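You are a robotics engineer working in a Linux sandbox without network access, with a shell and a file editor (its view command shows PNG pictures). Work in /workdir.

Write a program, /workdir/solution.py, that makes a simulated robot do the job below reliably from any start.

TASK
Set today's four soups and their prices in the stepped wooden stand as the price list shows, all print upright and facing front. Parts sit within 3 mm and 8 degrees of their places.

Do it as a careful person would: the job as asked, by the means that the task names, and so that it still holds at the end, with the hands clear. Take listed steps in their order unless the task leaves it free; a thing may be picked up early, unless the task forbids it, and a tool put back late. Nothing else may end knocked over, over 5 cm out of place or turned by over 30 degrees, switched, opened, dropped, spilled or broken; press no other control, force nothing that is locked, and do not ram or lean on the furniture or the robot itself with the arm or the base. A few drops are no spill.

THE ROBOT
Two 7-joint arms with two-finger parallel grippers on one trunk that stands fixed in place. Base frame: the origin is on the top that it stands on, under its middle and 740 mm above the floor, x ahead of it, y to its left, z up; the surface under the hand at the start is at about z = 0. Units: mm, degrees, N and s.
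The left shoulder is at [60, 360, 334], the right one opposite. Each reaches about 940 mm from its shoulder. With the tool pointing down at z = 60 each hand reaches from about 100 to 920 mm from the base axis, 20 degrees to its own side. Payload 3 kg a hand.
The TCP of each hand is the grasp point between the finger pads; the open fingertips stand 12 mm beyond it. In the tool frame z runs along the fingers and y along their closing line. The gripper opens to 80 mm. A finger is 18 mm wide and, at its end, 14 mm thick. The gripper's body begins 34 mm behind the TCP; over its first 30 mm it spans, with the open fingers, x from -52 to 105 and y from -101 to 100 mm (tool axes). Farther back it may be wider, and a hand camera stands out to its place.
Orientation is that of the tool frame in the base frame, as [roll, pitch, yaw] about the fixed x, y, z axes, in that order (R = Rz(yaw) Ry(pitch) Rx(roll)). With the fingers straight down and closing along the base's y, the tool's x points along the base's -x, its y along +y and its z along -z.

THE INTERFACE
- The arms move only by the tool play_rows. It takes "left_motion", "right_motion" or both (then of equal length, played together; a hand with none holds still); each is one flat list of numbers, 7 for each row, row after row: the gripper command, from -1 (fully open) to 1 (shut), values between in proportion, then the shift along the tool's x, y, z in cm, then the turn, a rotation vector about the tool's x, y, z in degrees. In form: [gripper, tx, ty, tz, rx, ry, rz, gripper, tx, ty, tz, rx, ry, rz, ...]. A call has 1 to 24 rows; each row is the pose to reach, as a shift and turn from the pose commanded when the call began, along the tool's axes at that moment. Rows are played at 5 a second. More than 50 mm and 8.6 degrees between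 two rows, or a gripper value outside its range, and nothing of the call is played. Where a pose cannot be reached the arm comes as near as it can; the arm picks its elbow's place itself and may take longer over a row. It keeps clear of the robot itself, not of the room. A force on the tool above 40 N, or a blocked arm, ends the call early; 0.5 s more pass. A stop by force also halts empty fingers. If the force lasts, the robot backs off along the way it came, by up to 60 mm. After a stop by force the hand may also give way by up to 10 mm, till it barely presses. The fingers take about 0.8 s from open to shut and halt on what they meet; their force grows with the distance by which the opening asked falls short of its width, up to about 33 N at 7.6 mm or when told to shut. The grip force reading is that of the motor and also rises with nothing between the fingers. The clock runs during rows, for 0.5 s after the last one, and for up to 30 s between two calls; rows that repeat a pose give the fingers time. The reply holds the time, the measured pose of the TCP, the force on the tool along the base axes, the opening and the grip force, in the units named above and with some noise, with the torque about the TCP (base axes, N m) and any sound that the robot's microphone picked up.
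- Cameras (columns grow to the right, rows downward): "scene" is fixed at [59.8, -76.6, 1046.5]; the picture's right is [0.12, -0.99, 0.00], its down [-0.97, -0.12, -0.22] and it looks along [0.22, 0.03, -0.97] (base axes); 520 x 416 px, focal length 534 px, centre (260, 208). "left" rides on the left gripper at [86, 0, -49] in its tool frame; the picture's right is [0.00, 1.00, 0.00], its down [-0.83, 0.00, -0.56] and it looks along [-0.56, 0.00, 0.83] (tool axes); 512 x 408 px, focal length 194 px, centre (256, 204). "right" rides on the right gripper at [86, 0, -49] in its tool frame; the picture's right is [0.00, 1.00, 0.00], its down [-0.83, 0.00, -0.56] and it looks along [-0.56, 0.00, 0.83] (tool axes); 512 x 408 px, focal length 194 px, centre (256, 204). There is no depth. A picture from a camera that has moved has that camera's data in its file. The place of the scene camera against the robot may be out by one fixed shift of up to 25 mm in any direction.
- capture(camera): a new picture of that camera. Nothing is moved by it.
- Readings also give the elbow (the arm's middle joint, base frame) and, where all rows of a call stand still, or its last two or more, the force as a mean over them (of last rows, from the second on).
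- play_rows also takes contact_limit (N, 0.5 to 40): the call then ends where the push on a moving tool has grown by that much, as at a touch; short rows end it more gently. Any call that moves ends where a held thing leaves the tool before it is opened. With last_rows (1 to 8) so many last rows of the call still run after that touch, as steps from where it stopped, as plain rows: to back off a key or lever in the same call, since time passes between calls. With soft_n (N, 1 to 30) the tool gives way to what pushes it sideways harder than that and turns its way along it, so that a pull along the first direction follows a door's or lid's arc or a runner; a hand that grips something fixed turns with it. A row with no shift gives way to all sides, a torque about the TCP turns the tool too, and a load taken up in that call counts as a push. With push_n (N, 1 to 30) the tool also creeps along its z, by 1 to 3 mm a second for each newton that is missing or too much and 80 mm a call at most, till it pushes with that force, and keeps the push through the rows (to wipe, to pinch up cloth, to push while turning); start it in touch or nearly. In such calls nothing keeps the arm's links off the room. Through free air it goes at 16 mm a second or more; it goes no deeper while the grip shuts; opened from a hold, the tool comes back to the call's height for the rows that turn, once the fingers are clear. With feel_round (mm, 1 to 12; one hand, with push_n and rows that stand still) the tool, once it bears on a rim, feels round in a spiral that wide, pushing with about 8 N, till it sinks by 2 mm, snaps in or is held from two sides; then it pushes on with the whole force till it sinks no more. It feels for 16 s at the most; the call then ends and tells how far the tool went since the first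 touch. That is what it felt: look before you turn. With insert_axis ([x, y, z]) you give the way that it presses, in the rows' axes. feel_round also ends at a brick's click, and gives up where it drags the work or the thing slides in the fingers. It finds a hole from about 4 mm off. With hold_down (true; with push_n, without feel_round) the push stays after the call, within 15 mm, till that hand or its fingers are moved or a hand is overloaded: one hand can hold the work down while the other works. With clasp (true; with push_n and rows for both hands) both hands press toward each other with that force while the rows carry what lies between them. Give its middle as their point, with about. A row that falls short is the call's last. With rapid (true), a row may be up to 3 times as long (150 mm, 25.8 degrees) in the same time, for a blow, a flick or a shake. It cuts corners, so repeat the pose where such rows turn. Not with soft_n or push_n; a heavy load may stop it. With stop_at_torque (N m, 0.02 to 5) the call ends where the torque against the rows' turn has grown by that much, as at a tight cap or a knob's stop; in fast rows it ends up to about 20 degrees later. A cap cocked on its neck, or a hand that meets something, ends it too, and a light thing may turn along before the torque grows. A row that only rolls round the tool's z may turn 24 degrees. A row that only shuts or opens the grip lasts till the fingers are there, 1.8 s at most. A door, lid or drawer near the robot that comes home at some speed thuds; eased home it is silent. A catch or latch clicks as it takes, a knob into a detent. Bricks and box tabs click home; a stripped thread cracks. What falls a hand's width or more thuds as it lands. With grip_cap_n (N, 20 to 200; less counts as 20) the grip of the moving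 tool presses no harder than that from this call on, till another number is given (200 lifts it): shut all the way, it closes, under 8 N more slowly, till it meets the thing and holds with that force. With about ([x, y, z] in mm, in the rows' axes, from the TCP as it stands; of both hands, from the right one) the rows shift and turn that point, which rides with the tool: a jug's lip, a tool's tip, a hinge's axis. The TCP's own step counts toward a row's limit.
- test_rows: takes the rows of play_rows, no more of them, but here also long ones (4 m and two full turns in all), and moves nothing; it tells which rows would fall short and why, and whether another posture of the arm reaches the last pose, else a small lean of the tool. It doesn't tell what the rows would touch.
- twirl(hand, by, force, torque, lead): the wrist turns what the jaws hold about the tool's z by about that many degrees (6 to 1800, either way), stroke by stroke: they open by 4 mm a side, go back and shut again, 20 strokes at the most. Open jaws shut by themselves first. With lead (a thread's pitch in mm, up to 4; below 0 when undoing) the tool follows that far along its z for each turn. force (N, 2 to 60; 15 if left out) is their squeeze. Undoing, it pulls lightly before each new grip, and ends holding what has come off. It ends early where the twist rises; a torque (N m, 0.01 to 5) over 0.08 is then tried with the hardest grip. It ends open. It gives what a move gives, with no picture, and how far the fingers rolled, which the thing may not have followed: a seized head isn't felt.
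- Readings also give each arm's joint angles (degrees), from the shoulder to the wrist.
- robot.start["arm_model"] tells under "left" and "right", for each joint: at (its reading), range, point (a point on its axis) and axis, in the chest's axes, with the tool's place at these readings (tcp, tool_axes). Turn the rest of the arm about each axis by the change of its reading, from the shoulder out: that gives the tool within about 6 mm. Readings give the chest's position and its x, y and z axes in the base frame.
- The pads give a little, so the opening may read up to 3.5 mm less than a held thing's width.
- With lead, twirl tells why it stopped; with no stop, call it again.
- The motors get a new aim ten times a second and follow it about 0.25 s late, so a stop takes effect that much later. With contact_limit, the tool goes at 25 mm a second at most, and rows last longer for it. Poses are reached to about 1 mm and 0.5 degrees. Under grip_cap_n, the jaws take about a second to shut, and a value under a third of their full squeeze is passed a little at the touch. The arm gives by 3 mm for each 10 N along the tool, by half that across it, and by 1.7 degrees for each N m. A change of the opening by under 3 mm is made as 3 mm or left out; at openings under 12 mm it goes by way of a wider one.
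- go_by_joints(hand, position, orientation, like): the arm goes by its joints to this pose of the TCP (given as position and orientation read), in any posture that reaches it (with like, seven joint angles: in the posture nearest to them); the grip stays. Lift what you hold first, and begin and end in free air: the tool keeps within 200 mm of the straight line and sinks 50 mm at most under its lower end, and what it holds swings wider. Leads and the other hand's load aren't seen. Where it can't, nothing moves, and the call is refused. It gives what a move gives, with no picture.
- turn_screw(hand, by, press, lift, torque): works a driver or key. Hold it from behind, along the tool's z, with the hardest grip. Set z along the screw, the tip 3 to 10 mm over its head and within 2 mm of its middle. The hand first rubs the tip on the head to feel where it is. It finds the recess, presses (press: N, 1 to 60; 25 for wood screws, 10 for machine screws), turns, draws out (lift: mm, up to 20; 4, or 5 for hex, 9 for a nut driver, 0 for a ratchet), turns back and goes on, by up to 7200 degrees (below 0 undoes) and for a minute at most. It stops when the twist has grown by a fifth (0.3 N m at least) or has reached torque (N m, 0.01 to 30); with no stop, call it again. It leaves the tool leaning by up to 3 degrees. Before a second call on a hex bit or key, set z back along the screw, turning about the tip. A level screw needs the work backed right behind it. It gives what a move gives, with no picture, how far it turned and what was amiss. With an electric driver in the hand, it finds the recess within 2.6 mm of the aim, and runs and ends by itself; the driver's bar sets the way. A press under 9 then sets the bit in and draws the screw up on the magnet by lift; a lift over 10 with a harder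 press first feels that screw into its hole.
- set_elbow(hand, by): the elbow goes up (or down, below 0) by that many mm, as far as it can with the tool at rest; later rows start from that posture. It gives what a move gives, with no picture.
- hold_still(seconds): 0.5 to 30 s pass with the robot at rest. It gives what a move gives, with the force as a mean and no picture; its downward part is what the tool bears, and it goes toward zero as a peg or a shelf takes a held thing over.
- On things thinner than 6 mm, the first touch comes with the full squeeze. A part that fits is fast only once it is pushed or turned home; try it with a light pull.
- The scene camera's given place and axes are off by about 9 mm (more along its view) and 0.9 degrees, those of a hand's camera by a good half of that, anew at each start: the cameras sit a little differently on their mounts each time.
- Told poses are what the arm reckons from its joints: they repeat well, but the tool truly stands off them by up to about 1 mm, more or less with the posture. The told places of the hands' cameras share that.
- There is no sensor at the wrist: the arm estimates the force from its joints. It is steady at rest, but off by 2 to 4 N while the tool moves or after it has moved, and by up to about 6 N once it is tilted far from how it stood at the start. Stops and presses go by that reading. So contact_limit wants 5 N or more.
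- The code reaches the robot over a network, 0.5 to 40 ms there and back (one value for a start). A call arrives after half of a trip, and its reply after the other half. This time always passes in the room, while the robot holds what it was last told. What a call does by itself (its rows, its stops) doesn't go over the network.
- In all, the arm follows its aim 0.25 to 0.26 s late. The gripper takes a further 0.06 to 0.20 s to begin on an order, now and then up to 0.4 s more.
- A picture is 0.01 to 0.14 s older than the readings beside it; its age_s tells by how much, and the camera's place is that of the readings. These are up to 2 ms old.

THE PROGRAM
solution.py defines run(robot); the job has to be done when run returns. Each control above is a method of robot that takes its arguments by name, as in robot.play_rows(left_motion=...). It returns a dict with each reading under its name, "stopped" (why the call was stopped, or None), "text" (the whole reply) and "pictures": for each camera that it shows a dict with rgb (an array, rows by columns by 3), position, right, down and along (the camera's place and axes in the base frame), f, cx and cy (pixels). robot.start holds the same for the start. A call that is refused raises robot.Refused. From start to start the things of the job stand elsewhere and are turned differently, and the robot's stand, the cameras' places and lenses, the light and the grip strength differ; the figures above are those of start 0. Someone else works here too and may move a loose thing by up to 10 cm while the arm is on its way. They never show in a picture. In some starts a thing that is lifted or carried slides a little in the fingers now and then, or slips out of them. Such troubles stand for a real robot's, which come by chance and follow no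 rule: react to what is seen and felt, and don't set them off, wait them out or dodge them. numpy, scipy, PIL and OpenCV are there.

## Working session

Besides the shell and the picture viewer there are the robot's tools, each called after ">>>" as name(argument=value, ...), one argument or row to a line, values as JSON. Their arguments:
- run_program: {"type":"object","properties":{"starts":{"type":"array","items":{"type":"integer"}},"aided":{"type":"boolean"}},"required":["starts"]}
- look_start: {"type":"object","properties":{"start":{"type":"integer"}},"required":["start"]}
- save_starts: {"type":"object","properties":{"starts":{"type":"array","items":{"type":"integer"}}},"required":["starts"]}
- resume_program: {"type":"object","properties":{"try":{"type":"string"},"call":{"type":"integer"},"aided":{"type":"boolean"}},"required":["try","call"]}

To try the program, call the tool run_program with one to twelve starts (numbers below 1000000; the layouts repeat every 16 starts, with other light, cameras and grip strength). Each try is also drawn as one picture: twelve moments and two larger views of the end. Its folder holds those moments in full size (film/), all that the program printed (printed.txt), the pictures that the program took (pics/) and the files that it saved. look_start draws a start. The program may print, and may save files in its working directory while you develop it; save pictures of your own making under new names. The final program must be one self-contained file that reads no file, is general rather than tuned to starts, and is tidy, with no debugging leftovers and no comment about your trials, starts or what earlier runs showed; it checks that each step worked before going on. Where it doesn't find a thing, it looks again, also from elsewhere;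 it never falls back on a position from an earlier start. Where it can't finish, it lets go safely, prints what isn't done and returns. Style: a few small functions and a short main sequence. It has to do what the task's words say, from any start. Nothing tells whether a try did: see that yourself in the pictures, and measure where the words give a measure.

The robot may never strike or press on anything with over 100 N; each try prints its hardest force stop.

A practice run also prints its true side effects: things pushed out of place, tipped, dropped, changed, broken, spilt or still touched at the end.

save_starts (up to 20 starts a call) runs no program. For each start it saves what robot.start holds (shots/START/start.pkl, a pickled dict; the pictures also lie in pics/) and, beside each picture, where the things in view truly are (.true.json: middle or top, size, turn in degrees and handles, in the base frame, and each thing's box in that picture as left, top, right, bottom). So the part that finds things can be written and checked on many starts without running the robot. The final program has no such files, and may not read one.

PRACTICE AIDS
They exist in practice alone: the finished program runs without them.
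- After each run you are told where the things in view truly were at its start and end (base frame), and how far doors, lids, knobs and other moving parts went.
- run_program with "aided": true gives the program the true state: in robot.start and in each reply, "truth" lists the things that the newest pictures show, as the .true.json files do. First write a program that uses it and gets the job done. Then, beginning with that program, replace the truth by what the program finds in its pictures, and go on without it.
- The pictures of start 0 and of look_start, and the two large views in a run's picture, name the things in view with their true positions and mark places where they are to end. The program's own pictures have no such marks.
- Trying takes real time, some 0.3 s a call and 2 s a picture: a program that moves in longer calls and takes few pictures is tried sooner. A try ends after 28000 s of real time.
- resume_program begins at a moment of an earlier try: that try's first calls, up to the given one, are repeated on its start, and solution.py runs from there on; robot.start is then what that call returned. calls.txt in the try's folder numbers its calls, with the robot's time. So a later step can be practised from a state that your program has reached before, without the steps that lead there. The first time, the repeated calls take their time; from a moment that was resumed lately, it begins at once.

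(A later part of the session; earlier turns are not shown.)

```bash
cd /workdir; cat src/k_job.py
```

```text
# ------------------------------------------------------------------ the job

READABLE = 0.55  # pixels a millimetre
NEAR = 150.0  # parts farther apart are not in each other's way
PATIENCE, DETOURS = 14, 8  # rounds without progress, and moves without progress in a round


def agreement(wanted, part):
    """Above 0 where a part is seen to stand upright and to bear this print."""
    if wanted is None or not (part.upright and part.sharp[BOTTOM] and part.sharp[FRONT] > READABLE):
        return -0.01
    return likeness(wanted, part.print) - (0.8 if part.bar else 0.976)


def match(world):
    """The loose part for each empty pocket: one whose print agrees, else one not read well yet, else none."""
    places = [place for place in world.wanted if place not in world.placed]
    scores = np.c_[np.full((len(places), len(world.parts)), -9.0), np.full((len(places),) * 2, -1.0)]
    for (row, place), (column, part) in itertools.product(enumerate(places), enumerate(world.parts)):
        if part.bar == (place[1] == 0):
            score = agreement(world.wanted[place], part)
            scores[row, column] = score + 2 if score > 0 else score if part.sharp[FRONT] < 0.7 else -9
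    return {places[row]: world.parts[column] for row, column in zip(*linear_sum_assignment(scores, maximize=True))
            if column < len(world.parts)}


def will_be_hemmed_in(rig, part):
    """Whether no hand could get at a part with all pockets filled; it says so only a few times."""
    if part.warnings:
        full = rig.imagine(parts=[], placed={place: Part(BLOCK if place[1] else BAR, None) for place in rig.world.wanted})
        part.warnings = 0 if can(Site.pick, full, part, part.pose) else part.warnings - 1
    return part.warnings > 0


def relay(rig, part, end=None, avoid=()):
    """Set a part down in the open, away from the poses to avoid; tells whether that was possible.

    If it is bound for a pose, it is left nearer to upright, and where it can be read and taken on.
    """
    site = Site(rig, part, part.pose)
    onward = [] if end is None else first(Site(rig, part, end).moves(Site.put, grasps(part, end)), 4)
    spots = [spot for spot in free_spots(rig, part)
             if all(norm(spot[:2, 3] - where[:2, 3]) > NEAR + part.half[0] for where in avoid)]

    def suits(target):
        if end is None:
            return True
        if turns_needed(part, target.where):
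            level = settled(part, target.where)
            return plan_relay(Site(rig, part, level), ways_to_right(part, level), [shift(*level[:2, 3])], lambda _: True)
        front = rectangles(target.where @ part.faces[FRONT], part.half[::2])[None]
        looks = (value for arm in rig.arms for value, _ in rig.viewpoints(arm, front, gain([0], 1)))
        return (not onward or any(target.put(move.arm, move.grasp) for move in onward)) \
            and (part.sharp[FRONT] > 0.7 or any(value > 0.6 for value in looks))

    kinds = [ways_to_right(part, part.pose), grasps(part, part.pose)] * (not part.stray) + [rough_grasps(site)]
    if move := first(filter(None, (plan_relay(site, holds, spots, suits) for holds in kinds))):
        note("relay", move.arm.name, part.pose[:3, 3], part.pose[2, :3], move.put.where[:3, 3], move.cost, move.put.cost)
        take(rig, move)
        set_down(rig, move.arm, move.put)
    return bool(move)


def movable(world, where, lowest=0):
    """The parts that may be moved for the sake of another pose: loose ones that are needed, and those from this step up."""
    for place, part in world.placed.items():
        part.pose = world.pocket(place)
    return [part for part in match(world).values() if not (part.stray or part.pose is where)] \
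        + [part for place, part in world.placed.items() if place[0] >= lowest]


def rake_out(rig, part):
    """Sweep a part into the open with a bar, if no hand would get at it even with the other parts away."""
    bars = [bar for bar in movable(rig.world, part.pose) if bar.bar]
    if underside(*part.box) < 8 and not can(Site.pick, rig.imagine(parts=[], placed={}), part, settled(part, part.pose)):
        if move := first(filter(None, (plan_rake(rig, part, bar) for bar in bars))):
            note("rake", move.arm.name, part.pose[:3, 3], move.end[:3, 3] - move.put.way[0][:3, 3], move.put.where[:3, 0], move.cost, move.put.cost)
            take(rig, move)
            sweep_with(rig, move)
            part.handled, part.pose = True, move.end @ inverse(move.put.way[0]) @ part.pose
            raise Trouble("a part has been swept out of a tight place")


def make_room(rig, where, lowest=0):
    """Move a part away from a pose that no hand gets to."""
    above = where[None, :3, 3] + 60 * UP
    gaps = {part: point_gaps(above, *stack([part.box]))[0, 0] for part in movable(rig.world, where, lowest)}
    note("room", where[:3, 3], sorted(gaps.values())[:4])
    if not any(relay(rig, part, avoid=[where]) for part in sorted(gaps, key=gaps.get)[:8] if gaps[part] < NEAR):
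        raise Trouble("no hand can get at a part or a pocket")


def clear_strays(rig):
    """Bring a fallen part onto the open table; tells whether there was one."""
    strays = sorted((part for part in rig.world.parts if part.stray), key=lambda part: -part.pose[2, 3])
    while strays and not any(relay(rig, part) for part in strays):
        rake_out(rig, strays[0])
        make_room(rig, strays[0].pose)
    return bool(strays)


def deliver(rig, part, place):
    """Put a part into its pocket, if it is read and one grasp does it."""
    if move := agreement(rig.world.wanted[place], part) > 0 and plan_move(rig, part, rig.world.pocket(place)):
        note("==", place, move.arm.name, part.pose[:2, 3], move.cost, likeness(rig.world.wanted[place], part.print))
        take(rig, move)
        insert(rig, move.arm, move.put, place)
    return bool(move)


def fill_next(rig):
    """Make a move towards filling the stand, from its lowest step up and from the mast outwards; tells if there was one."""
    world, matches = rig.world, match(rig.world)
    gap = min((place[0] for place in set(world.wanted) - set(world.placed) - set(matches) if world.setbacks < 4), default=9)
    posts = np.array([(0, 0)] + [arm.shoulder[:2] for arm in rig.arms])
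    place = min(matches, key=lambda place: (place[0], norm(world.pocket(place)[:2, 3] - posts, axis=1).min()), default=None)
    if place is None or place[0] > gap:
        return False
    part, end = matches[place], world.pocket(place)
    for its, other in matches.items():
        if other is not part and will_be_hemmed_in(rig, other) and (relay(rig, other, world.pocket(its)) or rake_out(rig, other)):
            return True
    while not can(Site.put, rig, part, end):
        make_room(rig, end, place[0] + 1)
    while not (deliver(rig, part, place) or relay(rig, part, end)):
        rake_out(rig, part)
        make_room(rig, part.pose)
    return True


def displaced_spares(world):
    """Yields the loose parts that the robot has moved or knocked, each with the pose that it came from."""
    for part in world.parts:
        kin = [other for other in world.originals if other.bar == part.bar and other not in world.placed.values()]
        original = max(kin, default=part, key=lambda other: (other is part) + agreement(other.print, part)
                       - norm(other.home[:3, 3] - part.pose[:3, 3]) / 1e5)
        distance, angle = norm(between(original.home, part.pose).reshape(2, 3), axis=1)
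        toppled = original.home[2, 2] > 0.99 and not part.upright
        if toppled or (distance > 25 or angle > 18) and (original.handled or part.handled or distance < 30):
            yield part, original.home


def put_back_next(rig):
    """Make a move towards putting a spare part back; tells whether there was one."""
    for part, home in displaced_spares(rig.world):
        if move := part.upright and part.sharp[BACK] and part.sharp[BOTTOM] and plan_move(rig, part, home):
            note("back", part.pose[:3, 3], home[:3, 3])
            take(rig, move)
            set_down(rig, move.arm, move.put)
        elif not relay(rig, part, home):
            raise Trouble("no hand can get at a spare part")
        return True


def look_around(rig):
    """Find out afresh where everything is."""
    world = rig.world
    world.headroom = 35 * world.lacks(bar=True)
    if world.setbacks > 1 and len(match(world)) < len(world.wanted) - len(world.placed):
        for part in set(world.parts) - set(match(world).values()):
            part.sharp[:] = 0
    get_bearings(rig)
    if world.placed:
        inspect_stand(rig)
    survey(rig)
    find_strays(rig)
    world.headroom = 0
    world.clutter = [box(*np.transpose(tile), (0, PROP_HEIGHT)) for tile in tiles(world.unexplained(), 50)]
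    if not world.begun():
        world.originals, world.props = list(world.parts), world.clutter
        for part in world.parts:
            part.home = part.pose


def work(rig):
    """Look around, then move parts as long as all goes well; tells whether the job was found done."""
    world = rig.world
    world.settled = False
    free_hands(rig)
    look_around(rig)
    counts = []
    while counts[-DETOURS:].count(len(world.placed)) < DETOURS and len(counts) < 60:
        counts.append(len(world.placed))
        full = len(world.placed) == len(world.wanted)
        try:
            if not (clear_strays(rig) or (put_back_next(rig) if full else fill_next(rig))):
                return full and len(counts) == 1
        except NoWay:
            free_hands(rig)


def persevere(rig):
    """Work in rounds, as long as they bring progress; tells whether the job got done."""
    world, most = rig.world, 0
    while world.setbacks < PATIENCE:
        try:
            if work(rig):
                return True
        except Trouble as trouble:
            print("Looking again:", trouble)
        world.setbacks = 0 if len(world.placed) > most else world.setbacks + 1
        most = max(most, len(world.placed))
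    return False


def left_to_do(world):
    empty = [f"step {step + 1} pocket {column + 1}" for step, column in world.wanted if (step, column) not in world.placed]
    return ", ".join(empty) or ("putting the spare parts back" if world.wanted else "reading the price list")


def withdraw(rig):
    """Set down what the hands hold, and raise them out of the way."""
    for step in [free_hands] + [functools.partial(Rig.rest, arm=arm) for arm in rig.arms]:
        try:
            step(rig)
        except Trouble as trouble:
            print("Not done: clearing the hands, as", trouble)


def run(robot):
    rig = Rig(robot)
    rig.raise_hands()
    if not persevere(rig):
        print("Not done:", left_to_do(rig.world))
    withdraw(rig)
```

```bash
cd /workdir; cat src/j_handle.py src/e_parts.py
```

```text
# ------------------------------------------------------------------ handling

@contextlib.contextmanager
def visit(rig, arm, approach):
    """Hover over a site, and be above it again afterwards; an approach that goes wrong is not tried again."""
    planned = approach.way[0]
    try:
        rig.travel(arm, approach.posture)
        try:
            yield
        finally:
            for tool in approach.way[1:]:
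                if tool[2, 3] > rig.tool(arm)[2, 3] + 3:
                    rig.slide(arm, tool, 15)
    except (NoWay, Misfit):
        arm.failures.append(planned)
        raise


def lower(rig, arm, tools, short=0.0):
    """Go down along these poses until a touch, which may come up to short before the last one."""
    for tool in tools:
        if not rig.can_slide(arm, tool):
            raise NoWay(f"the {arm.name} arm cannot go down here")
        touched = rig.slide(arm, tool, 3 if tool is tools[-1] else 12, contact_limit=TOUCH)
        if touched and rig.tool(arm)[2, 3] > tools[-1][2, 3] + short + 1.5:
            raise Misfit("the hand met something on its way down")


def let_go(rig, arm, opening):
    arm.load = None
    rig.grip(arm, opening)


def take(rig, move):
    """Grip a part where a last picture shows it, and lift it."""
    world, arm, grasp, part = rig.world, move.arm, move.grasp, move.grasp.part
    rig.grip(arm, move.pick.opening)
    with visit(rig, arm, move.pick):
        seen = copy.copy(part)
        if part in world.parts and not part.stray:
            share = seen.settle([rig.picture(arm)], world.screens(part))
            note("take", share, between(part.pose, seen.pose)[[0, 1, 5]], rig.joints(arm).round())
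            if share < 0.45 or not coincide(part.pose, seen.pose):
                raise Misfit("a part is no longer where it was")
        way = move.pick.way = [seen.pose @ inverse(part.pose) @ tool for tool in move.pick.way]
        lower(rig, arm, way[-2::-1])
        miss = between(rig.tool(arm), way[0])
        rig.grip(arm, 0)
        note("gripped", arm.opening, grasp.width, grasp.span, miss)
        part.handled, world.views = True, []
        if not grasp.width - 4 < arm.opening < grasp.span + 6 or rig.slide(arm, way[1], contact_limit=2.5 * TOUCH):
            rig.grip(arm, move.pick.opening)
            raise Misfit("the fingers did not get a part free")
        grasp.in_hand = twist(miss * (1, 0, 1, 0, 1, 0)) @ grasp.in_hand
        arm.load, part.stray = grasp, False
        part.sharp *= part.upright
        world.forget(part)


def set_down(rig, arm, put):
    """Leave the held part on the table, and see how it stands."""
    world, part = rig.world, arm.load.part
    with visit(rig, arm, put):
        lower(rig, arm, put.way[-2:0:-1] + [shift(z=-8) @ put.way[0]], 36)
        note("set", between(put.way[0], rig.tool(arm))[:3])
        let_go(rig, arm, put.opening)
    part.pose = settled(part, put.where)
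    world.parts.append(part)
    world.views = []
    above = shift(*part.pose[:2, 3], 2 * part.pose[2, 3] + 2)
    rig.look(rectangles(above, (part.half[0] + 15,) * 2)[None], gain([0], 1.1), arms=[arm])
    there = part.is_there(world.views, world.screens(part))
    part.refit(world.views, world.screens(part))
    note("stands", there, between(put.where, part.pose))
    if not there:
        raise Trouble("a part did not stay where it was set down")
    read_parts(rig, [part])


def sweep_with(rig, move):
    """Lower the held bar's end behind a part, push the part along, and come back the same way."""
    with visit(rig, move.arm, move.put):
        lower(rig, move.arm, move.put.way[-2::-1])
        rig.slide(move.arm, move.end, 12, contact_limit=TOUCH)
        rig.slide(move.arm, move.put.way[0], 12, contact_limit=TOUCH)


def look_at_stand(rig, arm):
    """Take a picture from where the hand is, and correct the stand's place by it."""
    world, view = rig.world, rig.picture(arm)
    stand, share, _ = world.fit_stand([view])
    note("aim", share, between(world.stand, stand)[[0, 1, 5]])
    if share > 0.6:
        world.stand = stand
    return view


def looks_askew(world, view, place):
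    """Whether a picture suggests that a part is raised or tilted in its pocket."""
    part = world.placed[place]
    guesses = [world.pocket(place) @ shift(z=4.5 * abs(tilt)) @ turn(1, tilt * (4 if part.bar else 20)) for tilt in (0, 1, -1)]
    fits = [fit(guess, [2, 1, 3, 1, 4, 1], [view], part.model(world.screens(part)), [3, 2, 2]) for guess in guesses]
    seen, share = max(fits, key=lambda found: found[1] + 0.15 * (found is fits[0]))
    note("seated", *[np.r_[f[1] * 100, between(world.pocket(place), f[0])[[0, 2, 4]]] for f in fits])
    miss = np.abs(between(world.pocket(place), seen))
    return share > 0.6 and (miss[4] > 2.2 if part.bar else miss[2] > 5 and miss[4] > 12)


def check_seat(rig, place):
    """Look at a placed part from all sides; it only counts as placed if it is found down in its pocket."""
    world, part, seat = rig.world, rig.world.placed.pop(place), rig.world.pocket(place)
    seen = examine(rig, seat[:3, 3], part.half)
    if not (seen and coincide(seat, seen.pose) and upper_side(*seen.box) < upper_side(seat, part.half) + 5):
        raise Trouble("a part does not sit in its pocket")
    world.placed[place] = part


def insert(rig, arm, put, place):
    """Seat the held part in its pocket, by feel if it meets the rim, and see that it sits there."""
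    world, grasp = rig.world, arm.load

    def seat(height=0.0):
        return shift(z=height) @ world.pocket(place) @ inverse(grasp.in_hand)

    def height():
        return rig.tool(arm)[2, 3] - seat()[2, 3]

    with visit(rig, arm, put):
        look_at_stand(rig, arm)
        put.way = [seat() @ inverse(put.way[0]) @ tool for tool in put.way]
        lower(rig, arm, put.way[-2:0:-1] + [seat(POCKET_DEPTH + 5)])
        look_at_stand(rig, arm)
        lower(rig, arm, [seat(POCKET_DEPTH + 3), seat(-3)], POCKET_DEPTH + 9)
        note("insert", between(world.pocket(place), rig.tool(arm) @ grasp.in_hand), rig.reading[arm.name + "_wrist_force"])
        if height() > 2.5:
            rig.push_down(arm, np.zeros((4, 3)), feel_round=4)
            note("felt", between(world.pocket(place), rig.tool(arm) @ grasp.in_hand), str(rig.reading["stopped"])[:80])
        if grasp.part.bar:
            rig.push_down(arm, np.outer((0, 1.3, 2.5, 2.5, 1.3, 0, -1.3, -2.5, -2.5, -1.3, 0, 0), world.stand[:3, 0]))
            note("wiggled", between(world.pocket(place), rig.tool(arm) @ grasp.in_hand), str(rig.reading["stopped"])[:80])
        if height() > 4:
            raise NoWay("a part did not go into its pocket")
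        let_go(rig, arm, put.opening)
        world.placed[place] = grasp.part
    if looks_askew(world, look_at_stand(rig, arm), place):
        check_seat(rig, place)
    for arm in rig.arms:
        arm.dead_ends, arm.failures = [], []


def free_hands(rig):
    """Set down whatever a hand still holds."""
    for arm in rig.arms:
        for spot, yaw in itertools.product(free_spots(rig, arm.load.part) if arm.load else (), range(0, 360, 60)):
            if grasp := arm.load:
                if put := Site(rig, grasp.part, resting(spot @ turn(2, yaw), grasp.part.half, grasp.attitude)).put(arm, grasp):
                    with contextlib.suppress(NoWay):
                        set_down(rig, arm, put)
        if arm.load:
            raise Trouble("there is no room to set a part down")


# ------------------------------------------------------------------ the bars and blocks

FRONT, BACK, TOP, BOTTOM = range(4)
FACE_TURNS = np.array([turn(0, 90), turn(2, 180) @ turn(0, 90), turn(0, 0), turn(0, 180),
                       turn(2, 90) @ turn(0, 90), turn(2, -90) @ turn(0, 90)])
TELLING, LEGIBLE = 0.45, 0.9  # pixels a millimetre that tell print from none, and one print from another
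UPRIGHT, FLAT, ON_END = turn(0, 0), turn(0, -90), turn(1, 90)


class Part:
    """A name bar or a number block."""

    def __init__(self, half, where):
        self.half, self.pose, self.bar = half, where, half[0] > 30
        self.sizes = np.abs(half @ FACE_TURNS[:, :3, :3]).round(3)
        self.faces = np.array([face @ shift(z=size[2]) for face, size in zip(FACE_TURNS, self.sizes)])
        self.edges = [outline(rectangles(face, size[:2])[[0, 1, 2, 3, 0]], 4) for face, size in zip(self.faces, self.sizes)]
        self.print, self.sharp = None, np.zeros(4)
        self.home, self.handled, self.stray, self.warnings = where, False, False, 4

    @property
    def box(self):
        return self.pose, self.half

    @property
    def upright(self):
        return bool(self.pose[2, 2] > 0.99)

    def label(self, face):
        """The pose and half sizes of the field on a face that may bear print."""
        blank = 3.5 if face in (FRONT, BACK) and self.sharp[BOTTOM] else 0
        return self.pose @ self.faces[face] @ shift(y=blank), self.sizes[face, :2] - (8 if self.bar else 2.5, 2 + blank)

    def model(self, screens):
        """The part's edges for fit(): its outline, and the rim of the face that the light falls on."""
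        def model(view, where):
            eye, lit, found = apply(inverse(where), view.camera[:3, 3]), (FACE_TURNS[:, :3, 2] @ where[2, :3]).argmax(), []
            for face, edges in enumerate(self.edges):
                if apply(inverse(self.faces[face]), eye)[2] > 0:
                    outward = np.cross(edges[:, 1], FACE_TURNS[face, :3, 2])
                    crease = ((eye - edges[:, 0]) * outward).sum(1) > 0
                    bright = (crease | self.bar) & (face == lit)
                    seen = view.sees(apply(where, edges[:, 0]), screens)
                    found += [(edges[seen & bright], edges[seen & ~bright & ~crease])]
            if not found:
                return []
            rim, outer = map(np.concatenate, zip(*found))
            return [(view.grey, rim, 0.03), (-np.abs(view.green), outer, 0.1) if self.bar else (-view.grey, outer, 0.06)]
        return model

    def has_its_colour(self, views, screens):
        """Whether these views show black where a block should be, or cream where a bar should be."""
        points, colours = apply(self.pose, grid(*[(-0.6, 0, 0.6)] * 3) * self.half), []
        for view in views:
            pixels = view.project(points[view.sees(points, screens)])
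            colours += zip(view.sample(view.green, pixels), view.sample(view.shade, pixels))
        (least_green, least_shade), (green, shade) = np.percentile(colours or [(1, 1)], [15, 50], axis=0)
        return least_green > -0.8 and green < 0.65 and (shade > 0.55 if self.bar else least_shade < 0.6)

    def settle(self, views, screens, reaches=(5, 3, 2)):
        """Fit the pose of a part that rests on the table; gives the share of its edges that agree."""
        level = np.abs(self.pose[2, :3])
        self.pose, share = fit(self.pose, np.r_[6 * (1 - level), 15 * level], views, self.model(screens), reaches)
        return share

    def is_there(self, views, screens):
        views, probe = clearest(views, self.pose[:3, 3], screens), copy.copy(self)
        return probe.settle(views, screens) > 0.5 and coincide(self.pose, probe.pose) and self.has_its_colour(views, screens)

    def refit(self, views, screens):
        """Fit the pose anew in the clearest views; until the part is read, it may also turn out to lie otherwise."""
        if self.settle(clearest(views, self.pose[:3, 3], screens), screens) < 0.85 and self.sharp[FRONT] < LEGIBLE:
            other, _ = best_part(shift(*self.pose[:2, 3]) @ turn(2, yaw_of(self.pose)), self.half, views, screens)
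            if not coincide(self.pose, other.pose):
                self.pose, self.sharp, self.print = other.pose, other.sharp, None

    def study(self, views, screens):
        """Turn the part's frame so that its front and top are the printed faces, and keep the print of its front."""
        def best_look(face):
            sharp = [view.sharpness(rectangles(*self.label(face))[None], screens)[0] for view in views]
            return max(sharp), views[np.argmax(sharp)]

        for pair, flip in (((TOP, BOTTOM), turn(1, 180)), ((FRONT, BACK), turn(2, 180))):
            (sharp, view), face = max(((best_look(face), face) for face in pair), key=lambda look: look[0][0])
            if sharp > max(TELLING, self.sharp[pair[1]]):
                self.sharp[pair[1]] = sharp
                if (np.percentile(ink(view.patch(*self.label(face))), 93) > (0.14 if self.bar else 0.3)) != (face == pair[0]):
                    self.pose, self.sharp[FRONT] = self.pose @ flip, 0
        sharp, view = best_look(FRONT)
        if self.upright and self.sharp[BACK] and sharp > max(TELLING, self.sharp[FRONT]):
            self.sharp[FRONT], self.print = sharp, glyph(ink(view.patch(*self.label(FRONT))))

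    def unread(self):
        """The faces that still have to be looked at, each with how finely it was seen."""
        faces = ([FRONT] if self.sharp[BACK] else [FRONT, BACK]) * self.upright + ([] if self.sharp[BOTTOM] else [TOP, BOTTOM])
        return [(rectangles(*self.label(face)), self.sharp[face]) for face in faces if self.sharp[face] < LEGIBLE]


def resting(spot, half, attitude):
    """The pose of a part that rests in this attitude on a level spot."""
    return spot @ shift(z=np.abs(attitude[2, :3]) @ half) @ attitude


def settled(part, where):
    """The pose in which a part comes to rest on the table, if it tips from this one about its lowest corner."""
    level = aligned(where, UP, apply(where, -np.sign(where[2, :3]) * part.half))
    return shift(z=-underside(level, part.half)) @ level


def coincide(a, b):
    way = inverse(a) @ b
    return norm(way[:3, 3]) < 6 and np.abs(np.diag(way)).min() > 0.94


def clearest(views, point, screens, count=4):
    """The nearest views that show a point."""
    showing = [view for view in views if view.sees(point[None], screens)[0]]
    return sorted(showing, key=lambda view: norm(view.camera[:3, 3] - point))[:count]


def best_part(spot, half, views, screens):
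    """The part on a spot that fits the views best, with the share of its edges that agree."""
    views, fits = clearest(views, spot[:3, 3] + [0, 0, 16], screens), []
    for attitude, yaw in itertools.product((UPRIGHT, FLAT, ON_END), (0, 45, 90, 135)):
        if half is BLOCK or yaw == 0:
            part = Part(half, resting(spot @ turn(2, yaw), half, attitude))
            fits.append((part, part.settle(views, screens)))
    return max(fits, key=lambda pair: pair[1])


def bare_chart(views, heights):
    """How surely each cell is bare, because some view saw the table through it at one of these heights."""
    return np.clip(2 * np.max([view.chart(view.table, z) for view in views for z in heights], 0) - 0.8, 0, 1)


def find_parts(views, screens):
    """The parts that explain the small things on the table, other than these screens."""
    parts, disc = [], cv2.getStructuringElement(cv2.MORPH_ELLIPSE, (27, 27))
    for half, heights, footprint in ((BAR, (3, 18, 33), (63, 9)), (BAR, (3, 13), (63, 19)), (BAR, (3, 60, 110), (19, 9)),
                                     (BLOCK, (3, 18, 33), (13, 9)), (BLOCK, (3, 13), (17, 11))):
        small = cv2.morphologyEx(1 - bare_chart(views, heights), cv2.MORPH_TOPHAT, disc)
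        small[covered([part.box for part in parts] + screens[len(MAST_BOXES):], 6)] = 0
        for spot, _ in find_rectangles(small, footprint, 4 if half is BAR else 15, 0.45):
            others = screens + [other.box for other in parts]
            part, share = best_part(spot, half, views, others)
            if share > 0.5 and box_gaps(part.pose[None, None], half[None], stack(others)) > -4 \
                    and part.has_its_colour(clearest(views, part.pose[:3, 3], others), others):
                parts.append(part)
    return parts
```

```bash
cd /workdir; cat src/h_survey.py src/h_trays.py
```

```text
# ------------------------------------------------------------------ looking around

def gain(have, need):
    """The worth of a view: how much nearer it brings rectangles to being seen as finely as needed."""
    before = np.minimum(np.array(have) / need, 1) ** 2
    return lambda sharp: np.maximum(np.minimum(sharp / need, 1) ** 2 - before, 0).sum(-1)


def cover(rig, corners, need, count, least, arms=None):
    """Take up to count pictures, so that these rectangles are seen as finely as needed."""
    for _ in range(count if len(corners) else 0):
        have = np.max([view.sharpness(corners, rig.world.screens()) for view in rig.world.views] + [0 * corners[:, 0, 0]], 0)
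        if not rig.look(corners, gain(have, need), least, arms):
            return


def table_patches(spots, half):
    return rectangles(np.array([shift(x, y, 18) for x, y in spots]).reshape(-1, 4, 4), (half, half))


def overlook(rig):
    """Take a few pictures of the whole table with each hand."""
    for arm in rig.arms:
        side = np.sign(arm.shoulder[1])
        cover(rig, table_patches(itertools.product(range(30, 720, 95), side * np.arange(-100, 720, 100)), 5), 0.4, 3, 2, [arm])


def calibrate(rig):
    """Fit the stand and the cameras' mounts together, in close pictures from all sides."""
    world = rig.world
    corners = rectangles(world.stand @ shift(z=50), STAND_HALF + 15)[None]
    for arm, heading in itertools.product(rig.arms, range(0, 360, 90)):
        rig.look(corners, gain([0], 1.0), 0.1, [arm], heading=heading)
    for pockets, reaches in ((False, [12, 8, 5, 3]), (True, [2, 2, 2])):
        world.stand, share = fit(world.stand, [20, 20, 0, 0, 0, 5], world.views, stand_model(pockets=pockets), reaches, rig.arms)
    if share < 0.7:
        raise Trouble("the stand was not seen clearly")


def study_list(rig):
    """Read the price list from close by."""
    world = rig.world
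    for _ in range(3):
        view = rig.look(rectangles(world.board @ shift(y=135, z=5), (215, 115))[None], gain([0], 1.2))
        if view:
            board, share = fit(find_list(world.views), [20, 15, 20, 2, 5, 3], [view], list_model, [12, 8, 5, 3, 2, 2])
            if share > 0.55:
                world.board, world.wanted = board, read_list(view, board)
                return
    raise Trouble("the price list could not be read")


def take_stock(world):
    """Keep the parts that the pictures still show where they stood, and add those that they show elsewhere."""
    world.parts = [part for part in world.parts if not part.stray and part.is_there(world.views, world.screens(part))]
    world.parts += find_parts(world.views, world.screens())
    for part in world.parts:
        part.refit(world.views, world.screens(part))
        part.study(world.views, world.screens(part))


def read_parts(rig, parts):
    """Look at the fronts of these parts until all are legible or no viewpoint shows more."""
    world = rig.world
    for _ in range(30):
        parts = [part for part in parts if part in world.parts]
        faces = [face for part in parts for face in part.unread()]
        view = faces and rig.look(np.array([face[0] for face in faces]), gain([face[1] for face in faces], LEGIBLE * 1.1), 0.1)
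        if not view:
            return
        for part in parts:
            screens = world.screens(part)
            if view in clearest(world.views, part.pose[:3, 3], screens):
                if not part.has_its_colour([view], screens):
                    world.parts.remove(part)
                    continue
                part.refit(world.views, screens)
                part.study(world.views, screens)


def survey(rig):
    """Find and read the parts that rest on the table."""
    world = rig.world
    take_stock(world)
    for _ in range(3):
        known = list(world.parts)
        spots = [(low + high) / 2 for low, high in tiles(world.unexplained(), 30)]
        cover(rig, table_patches([spot for spot in spots if spot[0] < world.edges[0] - 150], 6), 0.7, 6, 0.5)
        read_parts(rig, world.parts)
        take_stock(world)
        if world.parts == known:
            break


def find_furniture(rig):
    """Find the stand, the list and the table's edges for the first time."""
    world = rig.world
    rig.look(rectangles(shift(560) @ turn(2, -90) @ turn(0, LIST_LEAN) @ shift(y=150), (330, 150))[None], gain([0], 1.0))
    world.stand, world.board = find_stand(world.views, rig.random), find_list(world.views)
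    if world.board is None:
        raise Trouble("the price list was not found")
    world.measure_table()
    calibrate(rig)
    study_list(rig)
    world.measure_table()


def find_stand_again(rig):
    world = rig.world
    rig.look(rectangles(world.stand @ shift(z=50), STAND_HALF + 60)[None], gain([0], 1.0))
    if world.fit_stand(world.views)[1] < 0.6:
        world.stand = find_stand(world.views, rig.random)
    world.stand, share, _ = world.fit_stand(world.views)
    if share < 0.6:
        raise Trouble("the stand was not seen clearly")


def get_bearings(rig):
    """Look over the whole table afresh."""
    world = rig.world
    world.settled, world.views = False, []
    if not world.wanted:
        world.edges = None
    overlook(rig)
    if world.wanted:
        find_stand_again(rig)
    else:
        find_furniture(rig)
    world.settled = True


# ------------------------------------------------------------------ parts that have fallen

class Clue:
    """What a picture tells of a part that is not yet known, given the things that are."""

    def __init__(self, view, things, solids):
        ground = np.clip(np.maximum(2 * view.table - 0.8, -1.25 * view.green - 0.75), 0, 1)
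        colourless = np.float32(np.clip(2 - 2 * np.abs(view.green), 0, 1) * (1 - ground))
        self.view, self.depths = view, view.depths(solids)
        self.usable = view.usable & np.isinf(view.depths([(where, half + 1.5) for where, half in things]))
        self.foreign = self.usable * cv2.morphologyEx(colourless, cv2.MORPH_OPEN, np.ones((3, 3)))
        self.ground = self.usable * ground

    def cover(self, image, poses, points, normals):
        """The sum of an image over what the picture would show of a surface in these poses."""
        view, local = self.view, inverse(self.view.camera) @ poses
        spots = apply(local, points)
        facing = np.maximum(-(unit(local[:, None, :3, 3]) @ local[:, :3, :3] @ normals.T)[:, 0], 0)
        columns, rows = np.int32(np.clip(view.centre + 0.5 + view.focal * spots[..., :2] / spots[..., 2:], 0, view.size - 1)).T
        return (facing * image[rows, columns].T * (spots[..., 2] < self.depths[rows, columns].T + 2)).sum(1)


def skin(half):
    """Points spread over a box, and their normals, which are so long that its outline covers about 1."""
    part, points, normals = Part(half, None), [], []
    for face, size in zip(part.faces, part.sizes):
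        counts = np.ceil(size[:2] / (3.2 if part.bar else 2.2))
        points.append(apply(face, grid(*[((2 * np.arange(n) + 1) / n - 1) * s for n, s in zip(counts, size)], [0])))
        normals += [face[:3, 2] * size[0] * size[1] / len(points[-1])] * len(points[-1])
    return np.concatenate(points), np.array(normals) * 4 / norm(normals, axis=1).sum()


def suspects(world, clues, bar):
    """Yields the points at which most pictures show something new that is as bright as a bar, or as dark as a block."""
    heights, votes = np.arange(8, 140, 8), []
    tones = [clue.view.shade > 0.55 if bar else cv2.erode(clue.view.shade, np.ones((7, 7))) < 0.6 for clue in clues]
    for z in heights:
        showing = sum(clue.view.chart(clue.foreign * tone, z) for clue, tone in zip(clues, tones))
        looking = sum(clue.view.chart(clue.usable, z) for clue in clues)
        votes.append(blur(showing / (looking + 1), 2.5) * world.table_cells())
    votes = np.array(votes)
    while votes.max() > 0.25:
        layer, row, column = np.unravel_index(votes.argmax(), votes.shape)
        yield np.r_[CELLS[row, column], heights[layer]]
        votes[:, norm(CELLS - CELLS[row, column], axis=2) < (70 if bar else 30)] = 0


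def fit_stray(half, spot, clues, solids, random):
    """The pose near a spot in which a part best fills the new outlines in the pictures, resting on the solids."""
    surface, images, (places, sizes) = skin(half), [clue.foreign - clue.ground for clue in clues], stack(solids)
    near = point_gaps(spot[None], places, sizes)[0] < 2 * norm(half) + 10

    def merit(poses):
        gaps = box_gaps(poses[:, None], half[None], (places[near], sizes[near]), 0.0)[:, 0]
        return np.mean([clue.cover(image, poses, *surface) for clue, image in zip(clues, images)], 0) \
            + 0.04 * np.minimum(gaps + 0.7, 0) - 0.002 * poses[:, 2, 3]

    poses = shift(*spot) @ twist(random.normal(0, (5, 5, 9, 150, 150, 150), (1500, 6))) \
        @ twist(np.outer(random.uniform(-0.8, 0.8, 1500), (half[0], 0, 0, 0, 0, 0)))
    return climb(poses, merit, np.r_[2 + half / 6, 18, [min(18, 450 / half[0])] * 2], np.geomspace(150, 8, 25), random)[0]


def gather_clues(rig, views, without=None):
    """The clues in these views, and the solids that a fallen part may rest on."""
    world = rig.world
    things = world.contents(without) + [list_box(world.board)] + world.feet
    solids = things + stand_solids(world.stand) + MAST_BOXES + [slab(0)]
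    beyond = [box((-FAR, -50), (-FAR, FAR), (-1, 0)), box((-FAR, FAR), (-FAR, world.edges[1] + 10), (-1, 0))]
    return [Clue(view, things + world.props + walls(*world.edges)[1:] + beyond, solids) for view in views], solids


def examine(rig, spot, half):
    """Look at a spot from all sides; gives the part that lies there, if there is one."""
    world, views = rig.world, []
    for lean, heading in ((0, 0), (50, 0), (50, 90), (50, 180), (50, 270)):
        face = pose(spot + 8 * UP, (world.stand @ turn(2, heading) @ turn(0, lean))[:3, :3])
        views += filter(None, [rig.look(rectangles(face, (half[0] + 15,) * 2)[None], gain([0], 1.6), 0.02, whole=False)])
    if len(views) < 3:
        return None
    clues, solids = gather_clues(rig, views)
    part = Part(half, fit_stray(half, spot, clues, solids, rig.random))
    filled, empty, around = (np.mean([clue.cover(getattr(clue, image), part.pose[None], *skin(half + margin)) for clue in clues])
                             for image, margin in (("foreign", 0), ("ground", 0), ("foreign", 10)))
    note("stray", part.bar, spot, part.pose[:3, 3], part.pose[2, :3], filled, empty, around, part.has_its_colour(views, world.screens()))
    if filled > max(0.15, 3 * empty, 1.6 * around) and part.has_its_colour(views, world.screens()):
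        level = Part(half, settled(part, part.pose))
        rests = coincide(part.pose, level.pose)
        if world.begun() or rests and abs(level.pose[2, 2]) > 0.99:
            part.stray = not (rests and level.settle(views, world.screens()) > 0.6 and coincide(part.pose, level.pose))
            return part if part.stray else level


def find_strays(rig):
    """Search for the parts that are not accounted for: they may lie on the stand, or lean on something."""
    world = rig.world
    for half in (BAR, BLOCK):
        for _ in range(4):
            if not world.lacks(half is BAR):
                break
            spots = first(suspects(world, gather_clues(rig, world.views)[0], half is BAR), 3)
            part = first(filter(None, (examine(rig, spot, half) for spot in spots)))
            if not part:
                break
            world.parts.append(part)
            if not part.stray:
                part.study(world.views, world.screens(part))
                read_parts(rig, [part])


def inspect_stand(rig):
    """Look into the stand, and strike off the parts that are no longer in their pockets."""
    world = rig.world
    views = [rig.look(rectangles(world.stand @ shift(x, z=50), (90, 115))[None], gain([0], 1.2), heading=heading)
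             for x, heading in ((-70, 0), (70, 90), (-70, 180), (70, 270))]
    for place, part in list(world.placed.items()):
        clues, _ = gather_clues(rig, filter(None, views), part)
        filled, empty = (sum(clue.cover(getattr(clue, image), world.pocket(place)[None], *skin(part.half)) for clue in clues)
                         for image in ("foreign", "ground"))
        note("inspect", place, filled[0], empty[0])
        if empty > filled * (0.5 if part.bar else 5) + 0.1:
            world.forget(part)
```

```bash
cd /workdir; cat src/f_world.py; cat dev/ld.py; cat dev/hook_log.py; ls runs/033_start132 runs/033_start132/film | head -40
```

```text
# ------------------------------------------------------------------ what is known of the room

FAR = 1500.0
PROP_HEIGHT, STAND_HEIGHT = 52.0, STEP_TOPS[-1] - POCKET_DEPTH + 2 * BLOCK[2]


def slab(height):
    return box((-FAR, FAR), (-FAR, FAR), (-FAR, height))


def walls(far, right, left):
    """The table, the walls at its far and left edges, the neighbour's things to its right and the unseen room behind."""
    return [slab(0), box((far - 15, FAR), (-FAR, FAR), (0, FAR)), box((-FAR, FAR), (left - 15, FAR), (0, FAR)),
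            box((-FAR, FAR), (-FAR, right - 90), (0, 330)), box((-FAR, -330), (-FAR, FAR), (0, FAR))]


def list_box(board):
    return box((-214, 214), (0, 314), (-170, 0), board)


class World:
    """The things found so far, and the pictures since anything was last found to have moved."""

    def __init__(self, arms):
        self.arms, self.feet = arms, [foot for arm in arms for foot in arm.foot_boxes]
        self.stand = self.board = self.edges = None
        self.settled = False  # whether the stand's place is known
        self.headroom = 0  # for a bar that may stick out of the stand
        self.setbacks = 0  # rounds since the last progress
        self.wanted, self.placed = {}, {}  # prints and parts by step and column
        self.parts, self.clutter = [], []  # what lies about now
        self.originals, self.props = [], []  # and what did before anything was touched
        self.views = []

    def pocket(self, place):
        """The pose of a part that sits in a pocket."""
        step, column = place
        return self.stand @ shift(POCKET_X[column], POCKET_Y[step], STEP_TOPS[step] - POCKET_DEPTH + BLOCK[2])

    def contents(self, without=None):
        """The loose and the placed parts, as boxes."""
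        return [part.box for part in self.parts if part is not without] \
            + [(self.pocket(place), part.half) for place, part in self.placed.items() if part is not without]

    def fit_stand(self, views):
        """The stand's pose fitted to these views, the share of its edges that agree, and the model used."""
        model = stand_model(self.contents() + [list_box(self.board)])
        return *fit(self.stand, [3, 3, 0, 0, 0, 1], views, model, [3, 2]), model

    def screens(self, without=None):
        """The boxes that can block a view."""
        furniture = stand_boxes(self.stand) + [list_box(self.board)] if self.edges else []
        return MAST_BOXES + self.feet + self.contents(without) + furniture

    def obstacles(self, without=None):
        return walls(*self.edges) + self.screens(without) + self.clutter

    def hazards(self):
        """What a quick move stays out of: also the space into which someone may have moved things."""
        if not self.edges:
            return walls(695, -560, 545) + MAST_BOXES + [slab(250), box((400, FAR), (-FAR, FAR), (0, 290))]
        near_stand = box(*np.outer(STAND_HALF + 100, (-1, 1)), (0, STAND_HEIGHT + self.headroom), self.stand)
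        return walls(*self.edges) + self.screens() + [slab(PROP_HEIGHT + 8), near_stand]

    def begun(self):
        return any(part.handled for part in self.originals)

    def lacks(self, bar):
        """Whether bars, or blocks, are not accounted for."""
        kinds = [part.bar for part in self.parts + list(self.placed.values())]
        return kinds.count(bar) < [part.bar for part in self.originals].count(bar) \
            or any(bar == (place[1] == 0) for place in set(self.wanted) - set(self.placed) - set(match(self)))

    def forget(self, part):
        self.parts = [other for other in self.parts if other is not part]
        self.placed = {place: other for place, other in self.placed.items() if other is not part}

    def check_stand(self, view):
        """Make sure that the stand is still in its place, if this view shows enough of it."""
        spots = np.array([self.pocket(place) @ shift(z=POCKET_DEPTH - BLOCK[2]) for place in self.wanted])
        if (view.sharpness(rectangles(spots, BLOCK[:2]), MAST_BOXES + stand_boxes(self.stand)) > 0.4).sum() > 3:
            stand, share, model = self.fit_stand([view])
            rim = model(view, stand)[0][1]
            inner, outer = (view.sample(view.green, view.project(apply(stand, rim[:, 0] + np.cross(rim[:, 1], side * UP))))
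                            for side in (-4, 4))
            miscoloured = (inner > 0.3).sum() + (outer < -0.8).sum() > 0.15 * len(rim) + 1.5
            if share < (0.55 if miscoloured else 0.25):
                raise Misfit("the stand has been moved")

    def measure_table(self):
        bare = cv2.morphologyEx(np.uint8(bare_chart(self.views, [0]) > 0.5), cv2.MORPH_OPEN, np.ones((9, 9)))
        pieces, _ = ndimage.label(bare)
        x, y = CELLS[(pieces > 0) & (np.bincount(pieces.ravel())[pieces] > 10000)].T
        self.edges = np.percentile(x, 99.9), *np.percentile(y, [0.05, 99.95])

    def table_cells(self):
        far, right, left = self.edges
        return covered([box((-50, far), (right, left), (0, 1))], -8)

    def unexplained(self):
        """The cells of the table that are neither bare nor under something known."""
        cells = (bare_chart(self.views, (3, 13)) < 0.5) & ~covered(self.screens(), 6)
        for arm in self.arms:
            cells &= norm(CELLS - arm.shoulder[:2], axis=2) > FOOT_BALLS[0, 3] + 6
        return cv2.morphologyEx(np.uint8(cells & self.table_cells()), cv2.MORPH_OPEN, np.ones((4, 4))) > 0


def tiles(cells, size):
    """For each square of a grid that holds some of these cells, the least and the greatest of them."""
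    spots = CELLS[cells]
    _, tile = np.unique(spots // size, axis=0, return_inverse=True)
    return [(spots[tile == i].min(0) - 1, spots[tile == i].max(0) + 1) for i in np.unique(tile)]
import sys,glob,pickle,time; sys.path.insert(0,'/workdir/dev')
import numpy as np,cv2
from mont import mont
np.set_printoptions(suppress=True,precision=2,linewidth=170)
def load_src():
    import types
    m=types.ModuleType('m'); 
    for f in sorted(glob.glob('/workdir/src/*.py')): exec(compile(open(f).read(),f,'exec'),m.__dict__)
    return m
m=load_src(); globals().update({k:v for k,v in m.__dict__.items() if not k.startswith('__')})
def data(path):
    d=pickle.load(open(path,'rb')); arms={h:Arm(h,d['start']) for h in('left','right')}; V=[]
    for s in d['log']:
        if s['name']!='scene':
            b=np.r_[MAST_BALLS,arms['left'].foot_balls,arms['right'].foot_balls]
            v=View(s,arms[s['name']],s['tool'],b); v.tag=s['tag']; v.raw=s['rgb']; V.append(v)
    return d,arms,V
def tpose(t): return shift(*t['centre'])@turn(2,t['yaw'])
def xyy(T): return np.r_[T[:3,3],np.degrees(np.arctan2(T[1,0],T[0,0]))]
def rectv(v,T,w,h,s,img=None):
    a,b=np.meshgrid((np.arange(int(w*s))+.5)/s-w/2,h/2-(np.arange(int(h*s))+.5)/s)
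    p=v.project(apply(T,np.stack([a,b,0*a],-1))).astype(np.float32)
    return cv2.remap(v.raw[...,::-1].copy() if img is None else img,p[...,0],p[...,1],cv2.INTER_CUBIC)
def cached(s):
    d,arms,V=data(f'/workdir/runs/006_start{s}/log.pkl'); T,me=pickle.load(open('/workdir/dev/cal.pkl','rb'))[s]
    for h in arms: arms[h].mount_error=me[h]
    return d,arms,V,T
def survey_log(path):
    d=pickle.load(open(path+'/log.pkl','rb'))
    class R: start=d['start']
    rig=Rig(R); w=rig.world; A={a.name:a for a in rig.arms}
    for h in A: A[h].mount_error=d['mounts'][h]
    for s in d['shots']:
        A[s['name']].opening=s['opening']
        v=View(s,A[s['name']],s['tool'],np.concatenate([MAST_BALLS]+[rig.body(a,q) for a,q in zip(rig.arms,s['q'])])); v.raw=s['rgb']; w.views.append(v)
    for a in rig.arms: a.opening=80.
    w.stand,w.board,w.edges,w.clutter,w.wanted=[d[k] for k in('stand','board','edges','clutter','wanted')]
    for bar,P,sh,pr in d['parts']:
        p=Part(BAR if bar else BLOCK,P); p.sharp,p.print=sh,pr; w.parts.append(p)
    return d,rig,w
def draw_world(w,truth=(),bg=None):
    if bg is None: bg=bare_chart(w.views,(3,13))
    im=cv2.cvtColor(np.uint8(60+195*bg.T[::-1,::-1]).copy(),cv2.COLOR_GRAY2BGR)
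    px=lambda p:np.int32(np.c_[799-(p[:,1]+800)/2,449-(p[:,0]+100)/2])
    def dr(b,c):
        pts=apply(b[0],b[1]*np.array(list(m.itertools.product((-1,1),repeat=3)))); cv2.polylines(im,[cv2.convexHull(px(pts))],True,c,1)
    for b in w.clutter: dr(b,(255,120,0))
    for p in w.parts:
        dr(p.box,(0,160,0)); a=px(apply(p.pose,[(0,0,0),(0,-30,0)])); cv2.line(im,tuple(map(int,a[0])),tuple(map(int,a[1])),(0,0,255))
        cv2.putText(im,'%.1f'%p.sharp[0],tuple(map(int,a[0]+(8,-6))),0,.35,(200,0,200))
    return im
def worlds():
    start,W=pickle.load(open('/workdir/dev/worlds.pkl','rb'))
    class R: pass
    R.start=start; rig=Rig(R); 
    def get(s):
        d=W[s]; w=World(rig.arms); rig.world=w
        w.stand,w.board,w.edges,w.clutter,w.wanted=[d[k] for k in('stand','board','edges','clutter','wanted')]
        for bar,P,sh,pr,l in d['parts']:
            p=Part(BAR if bar else BLOCK,P); p.sharp,p.print,p.name=sh.copy(),pr,l; w.parts.append(p)
        return w
    return rig,get
def exec_log(path):
    d=pickle.load(open(path+'/log.pkl','rb'))
    class R: start=d['start']
    rig=Rig(R); w=rig.world; A={a.name:a for a in rig.arms}
    for h in A: A[h].mount_error=d['mounts'][h]
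    w.stand,w.board,w.edges,w.clutter,w.wanted=[d[k] for k in('stand','board','edges','clutter','wanted')]
    def view(i):
        s=d['shots'][i]; a=A[s['name']]; a.opening=s['opening']
        if a.red_gain is None and i!=(j:=[k for k,x in enumerate(d['shots']) if x['name']==s['name']][0]): view(j); a.opening=s['opening']
        L=s['load']; a.load=L and m.SimpleNamespace(part=Part(BAR if L[0] else BLOCK,s['tool']@L[1]),in_hand=L[1],across=L[2] if len(L)>2 else 1,width=L[3] if len(L)>2 else 16)
        v=View(s,a,s['tool'],np.concatenate([MAST_BALLS]+[rig.body(a,q) for a,q in zip(rig.arms,s['q'])])); v.raw=s['rgb']; v.s=s; v.held=a.load; a.load=None
        return v
    return d,rig,w,view
def overlay(v,sets,crop=(156,60,356,360),z=3,gain=1.6):
    x0,y0,x1,y1=crop
    im=cv2.resize(np.uint8(np.clip(255*(v.raw[y0:y1,x0:x1,::-1]/255.)**(1/gain),0,255)),None,fx=z,fy=z,interpolation=cv2.INTER_CUBIC)
    for pts,c in sets:
        for p in v.project(pts):
            q=(p+0.5-(x0,y0))*z-0.5
            if abs(q).max()<5000: cv2.circle(im,tuple(np.int32(q*16)),16,c,-1,cv2.LINE_AA,4)
    return im

import pickle, time, traceback
OUT=[]; SHOTS=[]; RIG=[]; STATES=[]; CALLS=[]; CAP=[4500]
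def note(tag,*a):
    f=lambda v: np.round(v,1 if np.ndim(v) else 2).tolist() if isinstance(v,(np.ndarray,float,np.floating,list)) else v
    OUT.append('%4d %3d c%d '%(RIG[0].reading['time'],len(SHOTS),len(CALLS))+tag+' '+' '.join(str(f(v)) for v in a))
    open('notes.txt','a').write(OUT[-1]+'\n')
_run=run; _Rig=Rig
class Rig(_Rig):
    def __init__(s,*a): _Rig.__init__(s,*a); RIG.append(s)
def _init(self,*a):
    Exception.__init__(self,*a); r=RIG[0]
    note('!!'+type(self).__name__,str(a[0])[:120],*[r.tool(x)[:3,3].round().astype(int) for x in r.arms if r.tool(x)[2,3]<900],'/'.join([f.name for f in traceback.extract_stack()[-7:-1] if f.name[0] not in '<_']))
Trouble.__init__=_init
def state(w,**k):
    STATES.append(dict(k,n=len(SHOTS),stand=w.stand,clutter=w.clutter,props=w.props,placed=list(w.placed),parts=[(p.bar,p.pose,p.sharp.copy(),p.print,p.stray) for p in w.parts]))
_look_around=look_around
def look_around(rig):
    n=len(SHOTS); _look_around(rig); w=rig.world; M=match(w)
    note('survey','parts',len(w.parts),'placed',len(w.placed),'matched',len(M),'of',len(w.wanted)-len(w.placed),'clutter',len(w.clutter),'unread',sum(p.sharp[0]<=READABLE for p in w.parts),
         'lying',*[np.r_[p.pose[:3,3],p.pose[2,:3]] for p in w.parts if p.pose[2,2]<.9 or p.stray],'cpu',round(time.process_time()))
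    state(w,kind='survey',first=n)
_find_strays=find_strays
def find_strays(rig):
    state(rig.world,kind='strays',first=len(SHOTS)-len(rig.world.views)); _find_strays(rig)
_examine=examine
def examine(rig,spot,half):
    n=len(SHOTS); r=_examine(rig,spot,half); state(rig.world,kind='examine',first=n,spot=spot,bar=half is BAR,found=r and r.pose); return r
def run(robot):
    t0=time.time()
    class R:
        Refused=robot.Refused; start=robot.start
        def __getattr__(s,k):
            def f(**a):
                rig=RIG[0]; c=dict(k=k,a=a,q=[rig.joints(x) for x in rig.arms]); CALLS.append(c)
                if rig.reading['time']>CAP[0] and k=='hold_still': CAP[0]+=150; rig.world.setbacks=99; raise Trouble('time cap')
                try: r=getattr(robot,k)(**a)
                except robot.Refused as e: c['refused']=str(e); raise
                c['r']={x:v for x,v in r.items() if x!='pictures' and (x!='text' or k=='test_rows')}
                if r.get('stopped') and ('blocked' in r['stopped'] or 'passed its' in r['stopped']): note('STOP',k,r['stopped'][:100],*[r[h+'_position'] for h in('left','right')])
                if k=='capture':
                    world=rig.world; camera=a['camera']; a=[a for a in rig.arms if a.name==camera][0]
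                    SHOTS.append(dict(r['pictures'][camera],name=camera,tool=rig.tool(a),q=c['q'],opening=a.opening,truth=r.get('truth',[]),
                       load=a.load and (a.load.part.bar,a.load.in_hand,1,a.load.width),stand=world.stand,contents=world.contents(),placed=list(world.placed)))
                return r
            return f
    try:
        _run(R())
    finally:
        rig=RIG[0]; world=rig.world
        print('rss',__import__('resource').getrusage(0).ru_maxrss//1024,'real',round(time.time()-t0),'cpu',round(time.process_time()),'pics',len(SHOTS))
        pickle.dump(dict(shots=SHOTS,states=STATES,calls=CALLS,start=dict(robot.start),stand=world.stand,board=world.board,edges=world.edges,clutter=world.clutter,wanted=world.wanted,
            mounts={a.name:a.mount_error for a in rig.arms},parts=[(p.bar,p.pose,p.sharp,p.print) for p in world.parts]),open('log.pkl','wb'))
runs/033_start132:
calls.txt
film
film.png
log.pkl
notes.txt
pics
printed.txt
solution.py

runs/033_start132/film:
00_0s.png
01_77s.png
02_206s.png
03_434s.png
04_841s.png
05_1149s.png
06_1436s.png
07_1963s.png
08_2681s.png
09_3299s.png
10_3856s.png
11_4513s.png
```

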